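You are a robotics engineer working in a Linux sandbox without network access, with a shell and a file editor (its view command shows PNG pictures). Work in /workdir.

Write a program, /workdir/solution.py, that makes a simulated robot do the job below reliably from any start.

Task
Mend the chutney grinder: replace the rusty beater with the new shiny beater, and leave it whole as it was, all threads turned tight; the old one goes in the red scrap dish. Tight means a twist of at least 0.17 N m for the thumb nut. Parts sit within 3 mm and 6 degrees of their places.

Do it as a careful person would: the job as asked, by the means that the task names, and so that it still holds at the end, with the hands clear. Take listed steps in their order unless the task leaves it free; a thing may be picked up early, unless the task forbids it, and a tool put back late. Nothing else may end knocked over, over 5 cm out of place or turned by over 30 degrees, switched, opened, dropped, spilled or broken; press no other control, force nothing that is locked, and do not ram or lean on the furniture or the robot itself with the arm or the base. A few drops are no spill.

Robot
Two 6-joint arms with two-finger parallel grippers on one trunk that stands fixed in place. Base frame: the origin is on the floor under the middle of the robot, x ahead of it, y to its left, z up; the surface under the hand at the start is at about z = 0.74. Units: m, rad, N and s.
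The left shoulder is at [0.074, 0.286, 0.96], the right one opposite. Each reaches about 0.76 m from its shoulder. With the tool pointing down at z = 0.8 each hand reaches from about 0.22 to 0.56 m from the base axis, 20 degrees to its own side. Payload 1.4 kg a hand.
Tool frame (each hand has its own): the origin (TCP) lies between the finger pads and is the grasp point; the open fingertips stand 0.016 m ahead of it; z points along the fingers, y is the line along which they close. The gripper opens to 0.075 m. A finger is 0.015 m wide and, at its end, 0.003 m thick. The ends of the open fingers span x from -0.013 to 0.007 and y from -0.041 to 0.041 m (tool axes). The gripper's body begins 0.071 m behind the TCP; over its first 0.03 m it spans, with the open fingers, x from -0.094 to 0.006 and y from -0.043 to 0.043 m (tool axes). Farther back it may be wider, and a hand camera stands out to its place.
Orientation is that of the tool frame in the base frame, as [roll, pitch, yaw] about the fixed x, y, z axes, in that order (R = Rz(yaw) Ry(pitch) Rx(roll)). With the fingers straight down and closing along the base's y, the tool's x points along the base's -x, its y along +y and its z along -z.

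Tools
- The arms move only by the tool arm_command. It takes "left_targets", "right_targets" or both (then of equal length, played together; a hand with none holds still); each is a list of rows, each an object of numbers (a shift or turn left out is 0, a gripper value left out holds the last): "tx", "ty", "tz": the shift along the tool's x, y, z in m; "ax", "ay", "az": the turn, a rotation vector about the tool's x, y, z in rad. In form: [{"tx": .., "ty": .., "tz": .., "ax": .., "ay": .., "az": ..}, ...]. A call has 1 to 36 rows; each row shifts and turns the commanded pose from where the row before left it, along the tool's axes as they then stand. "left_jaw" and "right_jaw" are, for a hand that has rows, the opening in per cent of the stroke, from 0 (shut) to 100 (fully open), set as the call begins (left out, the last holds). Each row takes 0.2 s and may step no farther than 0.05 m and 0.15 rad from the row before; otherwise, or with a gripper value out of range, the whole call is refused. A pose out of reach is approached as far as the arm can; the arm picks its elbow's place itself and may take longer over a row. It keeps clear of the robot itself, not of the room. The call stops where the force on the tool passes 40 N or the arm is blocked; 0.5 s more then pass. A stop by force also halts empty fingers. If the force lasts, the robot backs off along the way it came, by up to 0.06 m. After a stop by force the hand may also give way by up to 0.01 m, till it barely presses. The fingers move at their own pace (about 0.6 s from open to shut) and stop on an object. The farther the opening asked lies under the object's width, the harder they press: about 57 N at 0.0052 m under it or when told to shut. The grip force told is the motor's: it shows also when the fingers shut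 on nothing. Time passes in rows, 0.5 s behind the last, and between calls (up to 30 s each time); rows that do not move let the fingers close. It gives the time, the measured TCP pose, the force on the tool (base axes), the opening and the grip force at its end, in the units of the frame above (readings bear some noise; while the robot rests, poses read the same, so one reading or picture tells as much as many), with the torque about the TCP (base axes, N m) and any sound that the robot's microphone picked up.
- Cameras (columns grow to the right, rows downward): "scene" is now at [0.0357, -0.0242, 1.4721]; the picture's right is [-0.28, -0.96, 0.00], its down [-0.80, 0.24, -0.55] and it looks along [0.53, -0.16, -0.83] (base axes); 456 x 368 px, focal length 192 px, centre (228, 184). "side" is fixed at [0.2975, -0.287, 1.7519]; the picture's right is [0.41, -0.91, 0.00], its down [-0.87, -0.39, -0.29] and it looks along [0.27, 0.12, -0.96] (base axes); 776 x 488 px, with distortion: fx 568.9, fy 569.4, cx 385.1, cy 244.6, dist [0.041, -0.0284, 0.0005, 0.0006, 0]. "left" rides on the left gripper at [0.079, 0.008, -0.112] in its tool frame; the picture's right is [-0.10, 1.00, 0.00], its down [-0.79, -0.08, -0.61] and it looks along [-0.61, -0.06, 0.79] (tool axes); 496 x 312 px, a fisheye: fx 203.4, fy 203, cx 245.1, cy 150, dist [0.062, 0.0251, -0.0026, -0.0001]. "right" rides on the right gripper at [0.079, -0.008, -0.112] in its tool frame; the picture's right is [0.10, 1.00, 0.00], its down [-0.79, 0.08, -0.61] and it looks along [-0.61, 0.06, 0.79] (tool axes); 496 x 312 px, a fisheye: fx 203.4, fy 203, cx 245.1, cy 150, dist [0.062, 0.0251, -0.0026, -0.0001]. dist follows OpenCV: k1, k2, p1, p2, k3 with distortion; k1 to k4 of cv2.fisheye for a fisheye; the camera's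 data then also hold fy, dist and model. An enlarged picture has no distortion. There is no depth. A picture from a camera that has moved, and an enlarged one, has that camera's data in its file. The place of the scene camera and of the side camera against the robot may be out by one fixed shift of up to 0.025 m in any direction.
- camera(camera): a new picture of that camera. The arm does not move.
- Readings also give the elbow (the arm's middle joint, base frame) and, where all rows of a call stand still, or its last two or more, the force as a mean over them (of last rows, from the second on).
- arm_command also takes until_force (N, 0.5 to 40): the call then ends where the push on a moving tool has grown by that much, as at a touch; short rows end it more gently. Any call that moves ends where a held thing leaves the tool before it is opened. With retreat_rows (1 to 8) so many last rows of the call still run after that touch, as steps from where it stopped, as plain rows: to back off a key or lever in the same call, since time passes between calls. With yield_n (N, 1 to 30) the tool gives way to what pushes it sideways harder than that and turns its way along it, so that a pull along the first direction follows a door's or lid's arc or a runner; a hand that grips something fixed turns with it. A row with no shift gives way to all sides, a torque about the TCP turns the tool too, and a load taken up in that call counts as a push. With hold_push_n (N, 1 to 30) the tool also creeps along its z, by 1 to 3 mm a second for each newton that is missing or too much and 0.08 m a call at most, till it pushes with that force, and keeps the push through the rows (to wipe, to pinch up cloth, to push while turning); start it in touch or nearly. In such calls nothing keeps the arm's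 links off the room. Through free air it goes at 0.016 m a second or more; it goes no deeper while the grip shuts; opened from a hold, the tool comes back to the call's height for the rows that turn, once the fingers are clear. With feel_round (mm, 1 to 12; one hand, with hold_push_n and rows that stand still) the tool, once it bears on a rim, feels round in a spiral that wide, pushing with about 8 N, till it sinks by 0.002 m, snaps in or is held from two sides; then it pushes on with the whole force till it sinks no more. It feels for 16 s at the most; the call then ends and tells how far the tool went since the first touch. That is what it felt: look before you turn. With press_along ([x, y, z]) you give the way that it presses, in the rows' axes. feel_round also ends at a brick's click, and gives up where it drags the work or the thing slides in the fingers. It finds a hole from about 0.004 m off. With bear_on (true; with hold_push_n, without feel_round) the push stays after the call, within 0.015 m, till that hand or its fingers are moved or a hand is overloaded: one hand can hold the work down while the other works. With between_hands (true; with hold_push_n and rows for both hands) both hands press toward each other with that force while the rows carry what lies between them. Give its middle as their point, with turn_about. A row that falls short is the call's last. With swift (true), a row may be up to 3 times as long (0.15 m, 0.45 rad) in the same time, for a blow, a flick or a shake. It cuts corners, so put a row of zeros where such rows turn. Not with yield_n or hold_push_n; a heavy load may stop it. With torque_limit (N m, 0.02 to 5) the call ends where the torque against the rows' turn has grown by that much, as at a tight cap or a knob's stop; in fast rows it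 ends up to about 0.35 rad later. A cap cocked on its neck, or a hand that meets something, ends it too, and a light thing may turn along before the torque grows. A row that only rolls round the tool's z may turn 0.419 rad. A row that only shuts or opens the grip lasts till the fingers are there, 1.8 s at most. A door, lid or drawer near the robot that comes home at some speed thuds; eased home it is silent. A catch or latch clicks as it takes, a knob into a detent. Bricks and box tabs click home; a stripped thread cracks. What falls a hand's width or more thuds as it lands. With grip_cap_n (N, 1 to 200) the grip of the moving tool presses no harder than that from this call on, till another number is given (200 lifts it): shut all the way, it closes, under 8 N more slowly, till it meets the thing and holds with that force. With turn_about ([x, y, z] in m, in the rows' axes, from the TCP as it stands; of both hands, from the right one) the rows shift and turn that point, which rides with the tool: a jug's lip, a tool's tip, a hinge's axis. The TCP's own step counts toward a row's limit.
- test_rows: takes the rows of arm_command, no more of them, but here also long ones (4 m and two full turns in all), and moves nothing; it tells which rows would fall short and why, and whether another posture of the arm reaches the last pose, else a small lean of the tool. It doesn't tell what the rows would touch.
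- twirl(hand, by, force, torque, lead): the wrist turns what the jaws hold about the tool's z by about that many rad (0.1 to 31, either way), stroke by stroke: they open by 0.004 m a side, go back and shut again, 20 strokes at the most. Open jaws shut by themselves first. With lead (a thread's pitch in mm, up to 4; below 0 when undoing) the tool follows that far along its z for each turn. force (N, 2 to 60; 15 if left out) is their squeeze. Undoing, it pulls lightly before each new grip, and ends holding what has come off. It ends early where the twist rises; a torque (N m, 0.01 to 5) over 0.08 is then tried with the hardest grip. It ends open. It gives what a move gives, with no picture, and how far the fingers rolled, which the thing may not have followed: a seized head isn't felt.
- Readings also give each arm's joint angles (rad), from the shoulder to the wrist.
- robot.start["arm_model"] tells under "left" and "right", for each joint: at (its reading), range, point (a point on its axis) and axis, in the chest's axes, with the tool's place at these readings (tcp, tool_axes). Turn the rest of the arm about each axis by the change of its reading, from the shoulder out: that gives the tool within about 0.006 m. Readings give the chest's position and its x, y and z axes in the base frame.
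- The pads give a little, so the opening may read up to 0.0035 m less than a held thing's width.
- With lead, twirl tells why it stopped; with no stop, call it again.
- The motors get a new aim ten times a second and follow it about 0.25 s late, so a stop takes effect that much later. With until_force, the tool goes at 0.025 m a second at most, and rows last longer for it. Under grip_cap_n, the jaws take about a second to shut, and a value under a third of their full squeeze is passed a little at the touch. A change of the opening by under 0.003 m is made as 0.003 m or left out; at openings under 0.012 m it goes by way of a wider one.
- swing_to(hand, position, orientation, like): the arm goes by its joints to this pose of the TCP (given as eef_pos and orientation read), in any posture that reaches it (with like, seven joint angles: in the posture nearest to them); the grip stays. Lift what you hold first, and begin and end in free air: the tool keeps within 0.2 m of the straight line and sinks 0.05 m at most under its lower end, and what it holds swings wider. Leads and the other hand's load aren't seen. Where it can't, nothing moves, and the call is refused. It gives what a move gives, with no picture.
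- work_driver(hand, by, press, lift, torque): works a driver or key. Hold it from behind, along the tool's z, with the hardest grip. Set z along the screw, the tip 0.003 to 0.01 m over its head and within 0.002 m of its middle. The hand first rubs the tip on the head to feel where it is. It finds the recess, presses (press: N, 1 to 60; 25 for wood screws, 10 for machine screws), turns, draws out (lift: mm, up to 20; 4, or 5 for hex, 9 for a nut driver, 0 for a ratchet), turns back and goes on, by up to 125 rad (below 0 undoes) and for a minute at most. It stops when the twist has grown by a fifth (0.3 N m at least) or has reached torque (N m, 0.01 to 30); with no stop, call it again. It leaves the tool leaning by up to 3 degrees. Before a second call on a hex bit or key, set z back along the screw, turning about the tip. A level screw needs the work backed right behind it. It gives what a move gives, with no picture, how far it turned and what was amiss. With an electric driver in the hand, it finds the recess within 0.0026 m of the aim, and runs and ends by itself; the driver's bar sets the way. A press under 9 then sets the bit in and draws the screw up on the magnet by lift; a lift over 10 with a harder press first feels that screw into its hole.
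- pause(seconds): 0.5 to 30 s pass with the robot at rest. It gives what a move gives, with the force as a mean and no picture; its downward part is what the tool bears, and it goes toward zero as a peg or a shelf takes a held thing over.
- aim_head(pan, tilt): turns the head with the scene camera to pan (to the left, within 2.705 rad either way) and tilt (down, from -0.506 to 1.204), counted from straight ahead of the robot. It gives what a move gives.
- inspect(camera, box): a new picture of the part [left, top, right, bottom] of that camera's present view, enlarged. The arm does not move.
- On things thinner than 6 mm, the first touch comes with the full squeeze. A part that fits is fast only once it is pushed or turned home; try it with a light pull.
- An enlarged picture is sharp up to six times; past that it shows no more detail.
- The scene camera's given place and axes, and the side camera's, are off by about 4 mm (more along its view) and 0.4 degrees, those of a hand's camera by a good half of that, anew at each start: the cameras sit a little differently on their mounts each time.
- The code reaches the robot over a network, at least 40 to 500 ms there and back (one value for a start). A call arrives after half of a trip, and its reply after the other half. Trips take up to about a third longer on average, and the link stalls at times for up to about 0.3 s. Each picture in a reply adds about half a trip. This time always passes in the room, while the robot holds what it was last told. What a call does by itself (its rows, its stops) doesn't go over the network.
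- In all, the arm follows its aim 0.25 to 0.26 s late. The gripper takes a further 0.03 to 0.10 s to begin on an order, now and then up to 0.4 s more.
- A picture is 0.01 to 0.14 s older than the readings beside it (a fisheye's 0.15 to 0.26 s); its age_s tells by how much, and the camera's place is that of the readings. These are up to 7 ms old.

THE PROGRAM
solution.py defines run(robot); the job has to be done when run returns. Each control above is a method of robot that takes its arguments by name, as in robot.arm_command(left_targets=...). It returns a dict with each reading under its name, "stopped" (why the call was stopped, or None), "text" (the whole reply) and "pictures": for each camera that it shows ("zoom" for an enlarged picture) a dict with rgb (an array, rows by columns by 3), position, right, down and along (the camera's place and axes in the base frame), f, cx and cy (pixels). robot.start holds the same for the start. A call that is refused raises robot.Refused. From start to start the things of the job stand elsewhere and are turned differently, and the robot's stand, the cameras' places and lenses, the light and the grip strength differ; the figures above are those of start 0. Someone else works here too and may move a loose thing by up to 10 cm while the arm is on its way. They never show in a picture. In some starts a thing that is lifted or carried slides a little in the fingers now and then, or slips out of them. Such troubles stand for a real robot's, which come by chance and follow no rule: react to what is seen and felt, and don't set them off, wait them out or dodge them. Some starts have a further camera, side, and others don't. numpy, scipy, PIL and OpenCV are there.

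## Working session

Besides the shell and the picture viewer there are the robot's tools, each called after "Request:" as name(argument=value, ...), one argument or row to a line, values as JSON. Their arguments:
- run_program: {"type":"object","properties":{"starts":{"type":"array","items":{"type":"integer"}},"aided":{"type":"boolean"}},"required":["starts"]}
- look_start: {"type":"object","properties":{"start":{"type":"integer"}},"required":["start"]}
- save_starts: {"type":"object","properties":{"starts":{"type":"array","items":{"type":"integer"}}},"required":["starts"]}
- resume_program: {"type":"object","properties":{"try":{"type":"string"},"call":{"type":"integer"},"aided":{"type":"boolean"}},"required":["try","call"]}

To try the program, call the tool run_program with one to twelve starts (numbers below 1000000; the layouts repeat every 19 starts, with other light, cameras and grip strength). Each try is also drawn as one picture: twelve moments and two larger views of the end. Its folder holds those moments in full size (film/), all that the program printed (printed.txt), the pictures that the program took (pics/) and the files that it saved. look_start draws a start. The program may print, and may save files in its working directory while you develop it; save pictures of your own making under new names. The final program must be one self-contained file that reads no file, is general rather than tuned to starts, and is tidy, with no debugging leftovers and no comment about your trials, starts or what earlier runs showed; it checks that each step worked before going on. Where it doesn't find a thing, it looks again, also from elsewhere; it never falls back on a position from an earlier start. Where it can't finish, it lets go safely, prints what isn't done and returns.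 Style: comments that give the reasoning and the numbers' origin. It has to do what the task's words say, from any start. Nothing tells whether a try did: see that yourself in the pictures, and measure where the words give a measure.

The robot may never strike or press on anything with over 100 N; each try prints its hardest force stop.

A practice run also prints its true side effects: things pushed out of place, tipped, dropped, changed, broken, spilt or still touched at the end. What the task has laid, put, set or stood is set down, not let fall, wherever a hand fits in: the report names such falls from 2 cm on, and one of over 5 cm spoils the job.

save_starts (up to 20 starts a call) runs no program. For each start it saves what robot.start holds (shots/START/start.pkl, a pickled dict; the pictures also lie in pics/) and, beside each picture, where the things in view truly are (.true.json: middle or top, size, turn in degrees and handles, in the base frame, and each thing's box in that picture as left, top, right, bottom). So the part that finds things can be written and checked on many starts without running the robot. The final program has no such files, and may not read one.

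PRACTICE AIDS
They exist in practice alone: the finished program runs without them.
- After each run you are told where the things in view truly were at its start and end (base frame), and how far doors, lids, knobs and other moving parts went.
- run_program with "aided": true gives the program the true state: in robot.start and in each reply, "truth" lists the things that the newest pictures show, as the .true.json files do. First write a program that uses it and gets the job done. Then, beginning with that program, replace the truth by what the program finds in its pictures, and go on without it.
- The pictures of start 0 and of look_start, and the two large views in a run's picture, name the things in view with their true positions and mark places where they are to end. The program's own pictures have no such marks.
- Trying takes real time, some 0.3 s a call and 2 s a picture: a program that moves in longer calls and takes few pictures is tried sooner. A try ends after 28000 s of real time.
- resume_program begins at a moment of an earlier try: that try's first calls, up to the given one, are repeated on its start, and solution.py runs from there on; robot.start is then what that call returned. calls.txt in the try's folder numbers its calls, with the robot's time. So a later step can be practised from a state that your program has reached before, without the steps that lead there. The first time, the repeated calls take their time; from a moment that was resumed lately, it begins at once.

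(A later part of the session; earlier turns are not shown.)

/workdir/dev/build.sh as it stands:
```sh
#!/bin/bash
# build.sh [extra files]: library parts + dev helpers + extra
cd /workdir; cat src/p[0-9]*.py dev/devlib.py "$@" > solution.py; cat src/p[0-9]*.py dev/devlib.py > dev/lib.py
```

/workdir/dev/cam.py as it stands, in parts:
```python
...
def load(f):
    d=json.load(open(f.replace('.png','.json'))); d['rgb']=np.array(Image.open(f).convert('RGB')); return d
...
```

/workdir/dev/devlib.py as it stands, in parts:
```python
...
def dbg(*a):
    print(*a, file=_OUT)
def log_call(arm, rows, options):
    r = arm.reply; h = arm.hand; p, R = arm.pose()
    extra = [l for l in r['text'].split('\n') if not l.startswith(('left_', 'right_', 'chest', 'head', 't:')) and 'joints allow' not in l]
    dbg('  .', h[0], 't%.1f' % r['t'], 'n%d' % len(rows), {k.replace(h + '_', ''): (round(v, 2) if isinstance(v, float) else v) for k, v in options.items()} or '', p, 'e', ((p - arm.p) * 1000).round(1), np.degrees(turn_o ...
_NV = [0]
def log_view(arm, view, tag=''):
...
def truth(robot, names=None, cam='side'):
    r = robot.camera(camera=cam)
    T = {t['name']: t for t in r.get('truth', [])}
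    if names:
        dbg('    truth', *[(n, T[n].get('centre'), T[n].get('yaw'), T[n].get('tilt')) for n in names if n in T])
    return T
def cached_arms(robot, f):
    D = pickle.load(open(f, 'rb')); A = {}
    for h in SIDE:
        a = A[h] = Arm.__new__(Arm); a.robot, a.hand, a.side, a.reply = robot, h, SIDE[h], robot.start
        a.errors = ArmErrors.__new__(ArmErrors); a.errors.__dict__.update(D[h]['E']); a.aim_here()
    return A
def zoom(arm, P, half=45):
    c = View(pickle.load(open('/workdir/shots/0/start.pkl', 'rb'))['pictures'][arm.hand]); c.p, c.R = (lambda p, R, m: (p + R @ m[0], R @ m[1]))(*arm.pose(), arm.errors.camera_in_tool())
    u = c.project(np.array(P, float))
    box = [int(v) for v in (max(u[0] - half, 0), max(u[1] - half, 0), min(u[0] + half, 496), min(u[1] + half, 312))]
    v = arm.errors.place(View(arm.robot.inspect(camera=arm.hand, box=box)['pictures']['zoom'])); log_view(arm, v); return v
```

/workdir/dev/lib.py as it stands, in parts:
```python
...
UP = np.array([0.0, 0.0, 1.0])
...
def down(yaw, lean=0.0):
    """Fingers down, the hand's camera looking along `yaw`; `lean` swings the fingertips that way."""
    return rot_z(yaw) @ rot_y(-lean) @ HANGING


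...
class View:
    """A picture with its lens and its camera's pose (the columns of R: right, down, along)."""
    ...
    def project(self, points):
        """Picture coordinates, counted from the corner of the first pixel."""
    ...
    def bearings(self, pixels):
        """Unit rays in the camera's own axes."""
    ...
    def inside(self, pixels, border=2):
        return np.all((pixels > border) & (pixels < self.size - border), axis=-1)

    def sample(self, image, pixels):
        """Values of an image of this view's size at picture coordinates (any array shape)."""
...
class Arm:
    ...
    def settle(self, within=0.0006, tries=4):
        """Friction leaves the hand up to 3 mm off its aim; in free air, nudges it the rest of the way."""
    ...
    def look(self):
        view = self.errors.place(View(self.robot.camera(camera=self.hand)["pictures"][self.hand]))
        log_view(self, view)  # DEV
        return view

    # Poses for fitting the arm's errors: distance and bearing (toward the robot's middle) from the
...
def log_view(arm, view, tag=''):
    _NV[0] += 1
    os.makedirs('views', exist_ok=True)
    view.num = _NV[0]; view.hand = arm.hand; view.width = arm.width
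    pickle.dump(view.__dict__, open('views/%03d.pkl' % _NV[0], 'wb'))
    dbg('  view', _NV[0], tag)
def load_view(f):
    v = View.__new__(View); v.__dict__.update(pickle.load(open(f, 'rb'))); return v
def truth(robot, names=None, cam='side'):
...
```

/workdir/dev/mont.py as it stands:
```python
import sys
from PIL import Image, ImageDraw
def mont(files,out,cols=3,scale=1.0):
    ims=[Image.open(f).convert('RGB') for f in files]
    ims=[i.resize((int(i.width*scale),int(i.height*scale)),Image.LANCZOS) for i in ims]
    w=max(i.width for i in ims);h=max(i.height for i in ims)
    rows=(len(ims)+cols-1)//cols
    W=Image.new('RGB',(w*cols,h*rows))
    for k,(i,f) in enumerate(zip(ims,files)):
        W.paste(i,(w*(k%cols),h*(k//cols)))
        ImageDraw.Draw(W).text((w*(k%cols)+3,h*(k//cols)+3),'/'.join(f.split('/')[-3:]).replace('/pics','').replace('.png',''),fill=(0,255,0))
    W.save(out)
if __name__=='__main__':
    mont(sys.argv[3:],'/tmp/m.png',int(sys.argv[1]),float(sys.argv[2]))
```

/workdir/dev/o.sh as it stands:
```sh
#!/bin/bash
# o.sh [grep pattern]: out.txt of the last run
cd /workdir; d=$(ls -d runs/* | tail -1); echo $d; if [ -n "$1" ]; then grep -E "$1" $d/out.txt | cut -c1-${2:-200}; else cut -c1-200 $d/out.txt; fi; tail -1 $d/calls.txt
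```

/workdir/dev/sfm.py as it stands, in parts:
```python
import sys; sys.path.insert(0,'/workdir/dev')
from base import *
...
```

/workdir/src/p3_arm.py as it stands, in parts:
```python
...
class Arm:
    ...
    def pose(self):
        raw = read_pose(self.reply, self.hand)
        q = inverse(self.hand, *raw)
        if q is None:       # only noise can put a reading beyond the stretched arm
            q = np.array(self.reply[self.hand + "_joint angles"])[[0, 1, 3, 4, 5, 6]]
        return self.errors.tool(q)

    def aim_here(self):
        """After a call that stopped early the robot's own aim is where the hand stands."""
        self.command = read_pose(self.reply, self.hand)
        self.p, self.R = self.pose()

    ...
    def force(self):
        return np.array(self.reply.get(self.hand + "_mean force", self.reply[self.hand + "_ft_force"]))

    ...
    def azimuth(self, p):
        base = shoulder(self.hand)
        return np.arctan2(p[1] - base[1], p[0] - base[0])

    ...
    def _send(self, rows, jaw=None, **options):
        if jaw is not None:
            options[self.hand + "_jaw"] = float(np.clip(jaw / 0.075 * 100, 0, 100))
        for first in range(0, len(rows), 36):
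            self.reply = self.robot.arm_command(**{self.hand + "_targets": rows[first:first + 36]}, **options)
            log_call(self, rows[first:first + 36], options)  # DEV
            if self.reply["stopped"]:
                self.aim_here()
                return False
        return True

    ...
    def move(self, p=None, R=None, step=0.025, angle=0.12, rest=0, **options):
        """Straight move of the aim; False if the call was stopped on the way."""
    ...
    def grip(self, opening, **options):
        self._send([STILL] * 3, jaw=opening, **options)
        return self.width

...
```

View /tmp/m.png

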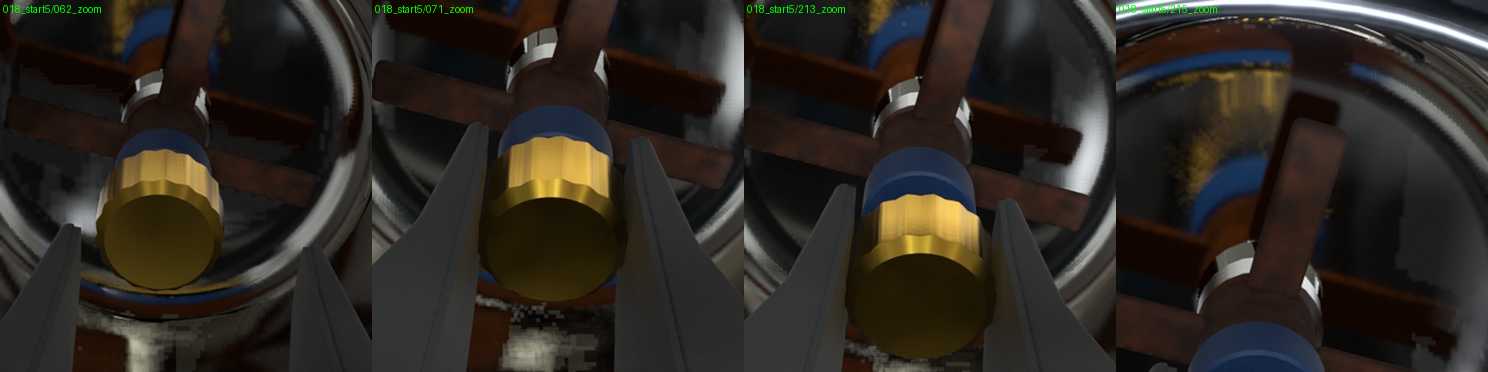

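```bash
cd /workdir && python3 - <<'EOF'
s=open('dev/devlib.py').read()
s=s.replace("""    r = arm.reply; h = arm.hand; p, R = arm.pose()
""","""    r = arm.reply; h = arm.hand; p, R = arm.pose()
    if rows:
        with open('cmds.pkl', 'ab') as f: pickle.dump((r['t'], h, None if r['stopped'] else (arm.command, arm.p, arm.R)), f)
""")
s=s.replace("and 'joints allow' not in l]","and 'joints allow' not in l and 'stops so far' not in l]")
s+='''
def resume_arms(robot, cal, run):
    A = cached_arms(robot, cal)
    if os.path.exists('/workdir/runs/%s/cmds.pkl' % run):
      with open('/workdir/runs/%s/cmds.pkl' % run, 'rb') as f, open('cmds.pkl', 'ab') as g:
        while True:
            try: e = pickle.load(f)
            except EOFError: break
            if e[0] > robot.start['t'] + 0.05: break
            pickle.dump(e, g); a = A[e[1]]
            if e[2]: a.command, a.p, a.R = e[2]
            else: a.aim_here()
    return A['left'], A['right']
def tr(robot, *names, cam='right'):
    T = truth(robot, None, cam)
    dbg('   T', *['%s %s y%d t%d;' % (n.split()[-1], T[n]['centre'], T[n]['yaw'], T[n]['tilt']) if n in T else n + ' unseen' for n in names], '| hand')
    return T
'''
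open('dev/devlib.py','w').write(s)
s=open('src/p3_arm.py').read()
s=s.replace('''            if self.reply["stopped"]:
''','''            if self.reply["stopped"] or "out of reach" in self.reply["text"]:
''')
open('src/p3_arm.py','w').write(s)
EOF
grep -n "259.9\|264.0\|265.4" runs/018_start5/calls.txt
cat > dev/e8.py <<'EOF'
def run(robot):
    L,R=resume_arms(robot,'/workdir/runs/008_start5/cal.pkl','018_start5')
    J=np.array([0.3906,-0.0728,0]);az=R.azimuth(J);z=0.842;tot=5.35*2*np.pi
    R.move(R.p+[0,0,0.002],until_force=0.5)
    for k in range(14):
        R.grip(0.034);R.move(J+[0,0,z],down(az-1.2),angle=0.14);R.grip(0)
        R.move(J+[0,0,z+0.002],down(az+1.2),angle=0.14);tot+=2.4
        z1=R.pose()[0][2]
        R.move(R.p+0.003*UP,rest=1);z2=R.pose()[0][2]
        dbg('   turned',round(tot/2/np.pi,2),z1,z2,R.force[2]);T=tr(robot,'thumb nut','chutney jar')
        if z2-z1>0.0015: break
        R.move(R.p-0.003*UP);z+=0.0005
    R.move(J+[0,0,0.86],step=0.01);zoom(R,J+[0,0,0.84],40)
    R.move(J+[0,0,0.885]);zoom(R,J+[0,0,0.825],25);tr(robot,'thumb nut','chutney jar')
EOF
dev/build.sh dev/e8.py
```

```text
177:177 259.9 s arm_command
178:178 264.0 s arm_command
179:179 265.4 s arm_command
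```

Request:
resume_program(
  try="018_start5",
  call=178,
  aided=true,
)

```text
start 5: the program ran to its end; ended at 289 s after 19 calls; force stops 0; side effects: chutney jar is still touched; chutney nut is still touched; picture: runs/019_start5/film.png
truly, at the start (base frame, m): chutney jar middle [0.395, -0.019, 0.795], turned -72.0 degrees; shiny beater middle [0.578, -0.137, 0.749], turned -78.0 degrees; sealing collar middle [0.388, 0.003, 0.813], turned -72.0 degrees; thumb nut middle [0.388, 0.003, 0.827], turned -72.0 degrees; chutney jar lid middle [0.393, -0.013, 0.864], turned -72.0 degrees; rusty beater middle [0.388, 0.003, 0.799], turned -72.0 degrees; scrap dish top [0.612, -0.295, 0.744], turned -92.0 degrees; brass tray middle [0.398, -0.333, 0.748], turned -90.0 degrees; filter lid middle [0.323, 0.262, 0.753], turned -90.0 degrees; filter pot middle [0.423, 0.257, 0.775], turned -90.0 degrees; pressing disc middle [0.328, 0.362, 0.769], turned -90.0 degrees; pierced cup middle [0.423, 0.362, 0.773], turned -90.0 degrees; red scrap dish middle [0.612, -0.295, 0.751], turned -92.0 degrees
truly, at the end (base frame, m): chutney jar middle [0.377, -0.046, 0.796], turned 136.0 degrees; shiny beater middle [0.578, -0.137, 0.749], turned -78.0 degrees; sealing collar middle [0.393, -0.062, 0.814], turned 136.0 degrees; thumb nut middle [0.39, -0.062, 0.875], turned 147.0 degrees; chutney jar lid middle [0.393, -0.351, 0.764], turned 101.0 degrees; rusty beater middle [0.394, -0.062, 0.8], turned 136.0 degrees; scrap dish top [0.612, -0.295, 0.744], turned -92.0 degrees; filter lid middle [0.323, 0.262, 0.753], turned -90.0 degrees; filter pot middle [0.423, 0.257, 0.775], turned -90.0 degrees; brass tray middle [0.398, -0.333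, 0.748], turned -90.0 degrees; red scrap dish middle [0.612, -0.295, 0.751], turned -92.0 degrees; pressing disc middle [0.328, 0.362, 0.769], turned -90.0 degrees; leaflet middle [0.757, 0.009, 0.889], turned -80.0 degrees; pierced cup middle [0.423, 0.362, 0.773], turned -90.0 degrees; napkin middle [0.632, 0.313, 0.758], its own corners [[0.551, 0.354, 0.741], [0.606, 0.26, 0.741], [0.758, 0.276, 0.741], [0.608, 0.364, 0.747]], 20% lying open
```

```bash
cd /workdir && dev/o.sh | head -6; dev/o.sh "turned|   T|heard|stopp"; dev/o.sh | tail -9; d=$(ls -d runs/* | tail -1); python3 dev/mont.py 2 1 $(ls $d/pics/*zoom.png | tail -2)
```

```text
runs/019_start5
  . r t265.1 n1 {'until_force': 0.5} [ 0.3876 -0.0722  0.8408] e [-0.5 -0.6 -1.8] [ 0.1  0.1 -0.2] F [1.  0.8 0.4] T [-0.02  0.03  0.03] w 0.0356 g 0.0 ["stopped in row 1 (right hand): the force on th
  . r t266.2 n3 {'jaw': 45.33} [ 0.3882 -0.0717  0.841 ] e [0.6 0.5 0.2] [-0.  -0.   0.1] F [-2.5 -1.3  0.1] T [-0.03 -0.01  0.04] w 0.0356 g 0.0 
  . r t267.0 n1  [ 0.3898 -0.0715  0.8414] e [-0.8  1.3 -0.6] [0.1 0.  0.3] F [ 2.9  0.9 -1.2] T [-0.01  0.03  0.09] w 0.0356 g 0.1 
  . r t268.4 n3 {'jaw': 0.0} [ 0.3912 -0.0707  0.8411] e [ 0.6  2.1 -0.9] [ 0.3 -0.4 -0.3] F [ 4.3  2.6 -0. ] T [-0.07  0.15  0.  ] w 0.023 g 57.8 
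  . r t272.6 n18  [ 0.3927 -0.0721  0.8423] e [ 2.1  0.7 -1.7] [ 0.1 -0.5 -0.7] F [ 5.9  1.7 -0.5] T [ 0.12  0.29 -0.07] w 0.023 g 58.5 
runs/019_start5
  . r t265.1 n1 {'until_force': 0.5} [ 0.3876 -0.0722  0.8408] e [-0.5 -0.6 -1.8] [ 0.1  0.1 -0.2] F [1.  0.8 0.4] T [-0.02  0.03  0.03] w 0.0356 g 0.0 ["stopped in row 1 (right hand): the force on th
   turned 5.73 0.8422583677381389 0.8426211346522806 -2.3
   T nut [0.393, -0.063, 0.835] y9 t1; jar [0.377, -0.047, 0.796] y136 t1; | hand
   turned 6.11 0.8433853882628223 0.8449861501942391 -2.8
   T nut [0.392, -0.062, 0.838] y147 t1; jar [0.377, -0.046, 0.796] y136 t1; | hand
   T nut [0.39, -0.062, 0.875] y147 t1; jar [0.377, -0.046, 0.796] y136 t1; | hand
197 288.9 s camera
  . r t286.4 n2  [ 0.392  -0.0717  0.845 ] e [ 1.4  1.1 -2.5] [-0.  -0.4 -0.5] F [ 1.1 -0.4 -2.8] T [ 0.01 -0.05  0.01] w 0.0227 g 57.6 
   turned 6.11 0.8433853882628223 0.8449861501942391 -2.8
   T nut [0.392, -0.062, 0.838] y147 t1; jar [0.377, -0.046, 0.796] y136 t1; | hand
  . r t287.6 n2  [ 0.3908 -0.0726  0.8576] e [ 0.2  0.2 -2.4] [-0.1 -0.2 -0.5] F [-1.7 -1.4 -2.2] T [ 0.04 -0.04  0.  ] w 0.0227 g 57.9 
  view 1 
  . r t288.7 n2  [ 0.3912 -0.0723  0.8819] e [ 0.6  0.5 -3.1] [-0.1 -0.2 -0.5] F [ 1.   0.4 -2.5] T [-0.01 -0.07  0.02] w 0.0227 g 57.7 
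  view 2 
   T nut [0.39, -0.062, 0.875] y147 t1; jar [0.377, -0.046, 0.796] y136 t1; | hand
197 288.9 s camera
```

View /tmp/m.png

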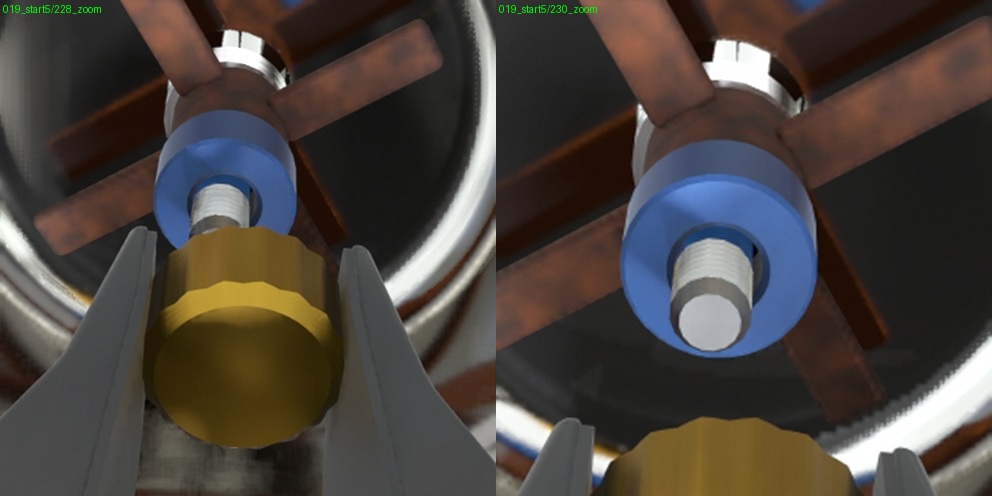

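```bash
cd /workdir && cat > dev/e8.py <<'EOF'
def run(robot):
    L,R=resume_arms(robot,'/workdir/runs/008_start5/cal.pkl','019_start5')
    J=np.array([0.3915,-0.0715,0]);az=R.azimuth(J)
    def put(S,z,name,yaw):
        R.move(S+[0,0,0.885],down(yaw));R.move(S+[0,0,z+0.012]);R.move(S+[0,0,z-0.002],step=0.005);tr(robot,name);R.grip(0.034);R.move(S+[0,0,z+0.035]);tr(robot,name);zoom(R,S+[0,0,0.755],35);R.move(S+[0,0,0.885])
    put(np.array([0.475,-0.26,0]),0.744+0.016,'thumb nut',0.6)
    R.move(J+[0,0,0.87],down(az));R.move(J+[0,0,0.845]);R.settle(0.001);R.move(J+[0,0,0.825],step=0.008);R.settle(0.001);zoom(R,J+[0,0,0.815],35);R.grip(0)
    for k in range(4): R.move(R.p+0.003*UP);tr(robot,'sealing collar','chutney jar')
    R.move(J+[0,0,0.875],step=0.01);zoom(R,J+[0,0,0.835],40);R.move(J+[0,0,0.885])
    put(np.array([0.435,-0.255,0]),0.744+0.017,'sealing collar',0)
    y=np.radians(136-135)
    R.move(J+[0,0,0.87],down(y));zoom(R,J+[0,0,0.805],50);R.move(J+[0,0,0.84],jaw=0.028);R.settle(0.001);R.move(J+[0,0,0.812],step=0.008);R.settle(0.001);R.grip(0);zoom(R,J+[0,0,0.80],55)
    for k in range(4): R.move(R.p+0.003*UP);tr(robot,'rusty beater','chutney jar')
    R.move(J+[0,0,0.86],step=0.01);zoom(R,J+[0,0,0.82],55);R.move(J+[0,0,0.89]);zoom(R,J+[0,0,0.805],25);tr(robot,'rusty beater')
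    put(np.array([0.32,-0.27,0]),0.744+0.022,'rusty beater',0)
    B=np.array([0.578,-0.145,0.75])
    R.move(B+[-0.03,0,0.09],down(0.3,0.5));zoom(R,B,45);R.move(B+[-0.05,0,0.035],down(0.3,0.7));zoom(R,B,50)
    R.move(B+[-0.03,0,0.14],down(0.3,0.5));R.move(J+[0,0,0.89],down(y+0.8));zoom(R,J+[0,0,0.805],25);R.move(J+[0,0,0.89],down(y+1.57));zoom(R,J+[0,0,0.805],25)
EOF
dev/build.sh dev/e8.py
```

```text
(no output)
```

Request:
resume_program(
  try="019_start5",
  call=197,
  aided=true,
)

```text
start 5: the program ran to its end; ended at 362 s after 82 calls; force stops 1, the hardest at 52 N; side effects: chutney jar is still touched; picture: runs/020_start5/film.png
truly, at the start (base frame, m): chutney jar middle [0.395, -0.019, 0.795], turned -72.0 degrees; shiny beater middle [0.578, -0.137, 0.749], turned -78.0 degrees; sealing collar middle [0.388, 0.003, 0.813], turned -72.0 degrees; thumb nut middle [0.388, 0.003, 0.827], turned -72.0 degrees; chutney jar lid middle [0.393, -0.013, 0.864], turned -72.0 degrees; rusty beater middle [0.388, 0.003, 0.799], turned -72.0 degrees; scrap dish top [0.612, -0.295, 0.744], turned -92.0 degrees; brass tray middle [0.398, -0.333, 0.748], turned -90.0 degrees; filter lid middle [0.323, 0.262, 0.753], turned -90.0 degrees; filter pot middle [0.423, 0.257, 0.775], turned -90.0 degrees; pressing disc middle [0.328, 0.362, 0.769], turned -90.0 degrees; pierced cup middle [0.423, 0.362, 0.773], turned -90.0 degrees; red scrap dish middle [0.612, -0.295, 0.751], turned -92.0 degrees
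truly, at the end (base frame, m): chutney jar middle [0.368, -0.069, 0.804], turned 130.0 degrees; shiny beater middle [0.578, -0.137, 0.749], turned -78.0 degrees; sealing collar middle [0.437, -0.247, 0.749], turned 104.0 degrees; thumb nut middle [0.475, -0.25, 0.753], turned 79.0 degrees; chutney jar lid middle [0.393, -0.351, 0.764], turned 101.0 degrees; rusty beater middle [0.324, -0.258, 0.753], turned 145.0 degrees; scrap dish top [0.612, -0.295, 0.744], turned -92.0 degrees; filter lid middle [0.323, 0.262, 0.753], turned -90.0 degrees; filter pot middle [0.423, 0.257, 0.775], turned -90.0 degrees; brass tray middle [0.398, -0.333, 0.748], turned -90.0 degrees; red scrap dish middle [0.612, -0.295, 0.751], turned -92.0 degrees; leaflet middle [0.757, 0.009, 0.889], turned -80.0 degrees; pressing disc middle [0.328, 0.362, 0.769], turned -90.0 degrees; pierced cup middle [0.423, 0.362, 0.773], turned -90.0 degrees
```

```bash
cd /workdir && dev/o.sh "jaw': 0|   T|heard|stopp|reach| n1 "; d=$(ls -d runs/* | tail -1); python3 dev/mont.py 5 0.7 $(ls $d/pics/*zoom.png | tail -13)
```

```text
runs/020_start5
   T nut [0.475, -0.25, 0.754] y79 t5; | hand
   T nut [0.475, -0.25, 0.753] y79 t0; | hand
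  . r t309.6 n3 {'jaw': 0.0} [ 0.3916 -0.0718  0.8249] e [ 0.1 -0.3 -0.1] [-0.   0.1  0.2] F [0.1 0.3 0.9] T [0.01 0.04 0.01] w 0.0184 g 58.1 
  . r t310.4 n1  [ 0.3921 -0.0711  0.8265] e [ 0.6  0.4 -1.5] [0.  0.1 0.2] F [-3.4 -2.5 -0.8] T [ 0.06 -0.01 -0.07] w 0.0184 g 57.8 
   T collar [0.395, -0.062, 0.815] y136 t0; jar [0.377, -0.046, 0.796] y136 t0; | hand
  . r t311.2 n1  [ 0.3918 -0.0718  0.8276] e [ 0.3 -0.3 -3.4] [-0.   0.1  0.2] F [-1.2  0.8 -2. ] T [ 0.   -0.05 -0.01] w 0.0184 g 57.9 
   T collar [0.394, -0.062, 0.816] y136 t0; jar [0.377, -0.046, 0.796] y136 t0; | hand
  . r t312.1 n1  [ 0.3919 -0.0717  0.8303] e [ 0.4 -0.2 -3.7] [-0.   0.2  0.2] F [ 0.7  0.4 -1.9] T [ 0.02 -0.03 -0.02] w 0.0184 g 57.9 
   T collar [0.394, -0.062, 0.818] y136 t0; jar [0.377, -0.046, 0.796] y136 t0; | hand
  . r t313.0 n1  [ 0.3915 -0.0716  0.832 ] e [-0.  -0.1 -5. ] [-0.1  0.2  0.3] F [ 0.8  0.3 -1.8] T [-0.01  0.01 -0.03] w 0.0184 g 58.2 
   T collar [0.394, -0.062, 0.82] y136 t0; jar [0.377, -0.046, 0.796] y136 t0; | hand
  . r t315.4 n1  [ 0.3912 -0.0715  0.8809] e [-0.3 -0.  -4.1] [-0.1  0.2  0.4] F [-0.3 -0.5 -2.4] T [ 0.01  0.03 -0.01] w 0.0184 g 57.7 
   T collar [0.438, -0.247, 0.75] y104 t0; | hand
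   T collar [0.437, -0.247, 0.749] y104 t0; | hand
  . r t336.3 n3 {'jaw': 0.0} [ 0.3898 -0.0715  0.8129] e [-1.7  0.   0.9] [ 0.2  0.7 -0.1] F [-1.2  1.4 22.8] T [-0.28 -0.84 -0.02] w 0.0169 g 58.0 
  . r t337.2 n1  [ 0.39   -0.0714  0.8133] e [-1.5  0.1 -1.7] [ 0.3  0.7 -0.1] F [-3.7 -1.2 18.4] T [-0.22 -0.76 -0.01] w 0.0169 g 57.5 
   T beater [0.394, -0.062, 0.799] y137 t3; jar [0.377, -0.046, 0.795] y136 t0; | hand
  . r t338.1 n1  [ 0.3901 -0.0715  0.8138] e [-1.4  0.  -4.2] [ 0.3  0.7 -0.1] F [-6.1 -2.1 14. ] T [-0.17 -0.83 -0.04] w 0.0166 g 57.8 
   T beater [0.394, -0.062, 0.799] y137 t3; jar [0.377, -0.046, 0.795] y136 t0; | hand
  . r t339.0 n1  [ 0.3904 -0.0715  0.8143] e [-1.1  0.  -6.7] [ 0.3  0.7 -0.1] F [-5.2 -0.5 10.3] T [-0.22 -0.69 -0.01] w 0.0166 g 57.5 
   T beater [0.394, -0.062, 0.799] y137 t2; jar [0.377, -0.046, 0.795] y136 t0; | hand
  . r t339.9 n1  [ 0.3905 -0.0715  0.8147] e [-1.   0.  -9.3] [ 0.3  0.6 -0. ] F [1.5 2.9 7.7] T [-0.21 -0.47 -0.06] w 0.0166 g 58.0 
   T beater [0.394, -0.062, 0.799] y137 t2; jar [0.377, -0.046, 0.795] y136 t0; | hand
   T beater [0.398, -0.062, 0.857] y137 t3; | hand
  . r t347.9 n3  [ 0.3186 -0.2661  0.7694] e [-1.4  3.9  5.4] [1.3 1.6 0.1] F [ 1.4 -0.5 15. ] T [-0.09 -0.25  0.05] w 0.0166 g 58.2 ['stopped in row 3 (right hand): the force on the tool passed its l
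   T beater [0.325, -0.256, 0.753] y147 t1; | hand
   T beater [0.324, -0.258, 0.753] y145 t0; | hand
279 362.1 s inspect
```

View /tmp/m.png

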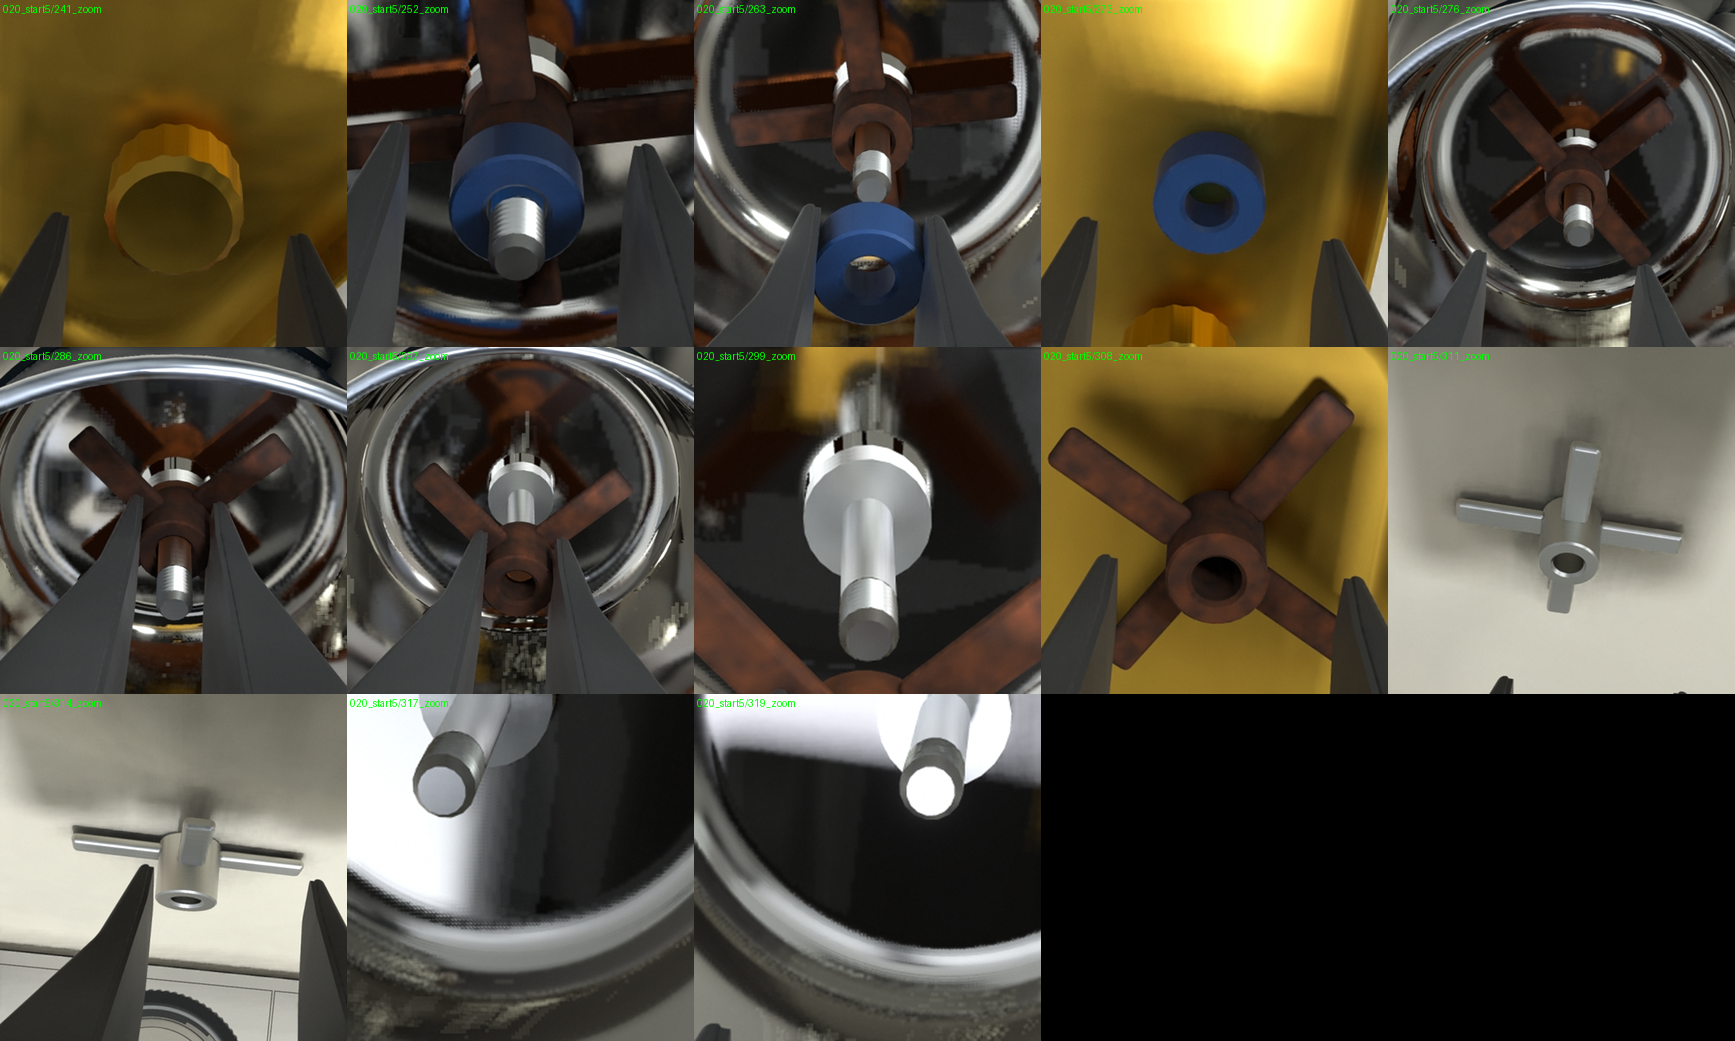

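```bash
cd /workdir
cat > src/p4_sight.py <<'EOF'
# ---------------------------------------------------------------- finding things by their edges

def hidden_by_gripper(view, points):
    """Which points lie behind the fingers or the gripper's body as the hand's camera sees them."""
    p, R = view.tool
    eye, ray = (view.p - p) @ R, (points - view.p) @ R
    # The fingers' near faces lie about in the tool's plane x = 0.005 and widen toward the body.
    share = (eye[0] - 0.005) / np.maximum(-ray[..., 0], 1e-6)
    y, z = np.abs(eye[1] + share * ray[..., 1]), eye[2] + share * ray[..., 2]
    finger = (z < 0.021) & (y > view.opening / 2 - 0.002) & (y < view.opening / 2 + 0.008 + 0.45 * (0.016 - z))
    return (share < 1.05) & (finger | (z < -0.035) & (y < 0.06 - 0.45 * z))


class Sheet:
    """A level piece of the room, as pictures look when they are laid flat on it."""

    def __init__(self, low, high, step):
        self.low, self.step = np.array(low[:2], float), step
        self.x, self.y = (np.arange(a, b + step / 2, step) for a, b in zip(low[:2], high[:2]))

    def points(self, z):
        return np.stack(np.broadcast_arrays(self.x[:, None], self.y[None, :], z), -1)

    def lay(self, view, z):
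        """The picture on the level z, and where it shows that level."""
        points = self.points(z)
        pixels = view.project(points)
        shown = view.inside(pixels, 3) & ((points - view.p) @ view.R[:, 2] > 0.45 * np.linalg.norm(points - view.p, axis=-1))
        shown &= ~hidden_by_gripper(view, points)
        blur = 0.4 * self.step * view.f[0] / np.linalg.norm(points[len(self.x) // 2, len(self.y) // 2] - view.p)
        return view.sample(cv2.GaussianBlur(view.rgb.astype(np.float32), (0, 0), max(blur, 0.5)), pixels), shown

    def colours(self, views, z):
        """The median over the views: what stands over or under the level drops out."""
        laid = [self.lay(view, z) for view in views]
        stack = np.sort([np.where(shown[..., None], image, np.inf) for image, shown in laid], 0)
        count = sum(shown for _, shown in laid)
        middle = np.take_along_axis(stack, (count // 2)[None, ..., None], 0)[0]
        return np.where(count[..., None] > 0, middle, 0).astype(np.float32), count

    def edges(self, views, z):
        """Mean edge direction as a complex number of the doubled angle; 1 is a sure edge in all views."""
        total, weights = 0, 0
        for view in views:
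            image, shown = self.lay(view, z)
            image = cv2.GaussianBlur(np.log(image + 25), (0, 0), 0.8)
            slope = cv2.Sobel(image, -1, 0, 1, scale=0.125) + 1j * cv2.Sobel(image, -1, 1, 0, scale=0.125)
            nearness = (0.2 / np.linalg.norm(self.points(z) - view.p, axis=-1)) ** 2
            weight = ndimage.binary_erosion(shown, iterations=2) * nearness / nearness.max()
            total = total + weight * (slope ** 2).sum(-1) / ((np.abs(slope) ** 2).sum(-1) + 0.025 ** 2)
            weights = weights + weight
        return (total / (weights + 0.1 + 0.1 * np.max(weights))).astype(np.complex64)


EOF
python3 - <<'EOF'
s=open('/workdir/src/p3_arm.py').read()
s=s.replace('''        log_view(self, view)  # DEV
        return view
''','''        view.opening = self.width
        log_view(self, view)  # DEV
        return view
''')
open('/workdir/src/p3_arm.py','w').write(s)
s=open('/workdir/dev/devlib.py').read()
s=s.replace("""v.__dict__.update(pickle.load(open(f, 'rb'))); return v""","""v.__dict__.update(pickle.load(open(f, 'rb'))); v.opening = v.width; return v
def survey_views(n, hand, run='008'):
    out = []
    for d in pickle.load(open('/workdir/runs/%s_start%d/cal.pkl' % (run, n), 'rb'))[hand]['V']:
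        v = View.__new__(View); v.__dict__.update(d); v.opening = 0.075; out.append(v)
    return out""")
open('/workdir/dev/devlib.py','w').write(s)
EOF
dev/build.sh; python3 - <<'EOF'
import sys; sys.path.insert(0,'/workdir/dev')
from lib import *
V=survey_views(5,'right');S=Sheet((0.24,-0.55),(0.86,0.25),0.0015)
t=time.time();c,n=S.colours(V,0.742);print(time.time()-t)
ims=[c]
for z in (0.745,0.853):
    t=time.time();e=S.edges(V,z);print(time.time()-t);ims.append(np.repeat(np.abs(e)[...,None]*300,3,2))
im=np.concatenate([i[::-1,::-1] for i in ims],1)
rows=[]
for v in (V[3],load_view('/workdir/runs/017_start5/views/001.pkl'),load_view('/workdir/runs/017_start5/views/004.pkl')):
    u=np.stack(np.meshgrid(np.arange(496)+.5,np.arange(312)+.5),-1);m=hidden_by_gripper(v,v.p+v.bearings(u)@v.R.T)
    r=v.rgb.copy();r[m,1]=np.minimum(r[m,1]+60,255);rows.append(r)
rows=np.concatenate(rows,1);rows=np.pad(rows,((0,0),(0,im.shape[1]-rows.shape[1]),(0,0)))
cv2.imwrite('/tmp/m.png',np.clip(np.concatenate([im,rows]),0,255).astype(np.uint8)[...,::-1])
EOF
```

```text
0.5522377490997314
0.65761399269104
0.6801602840423584
```

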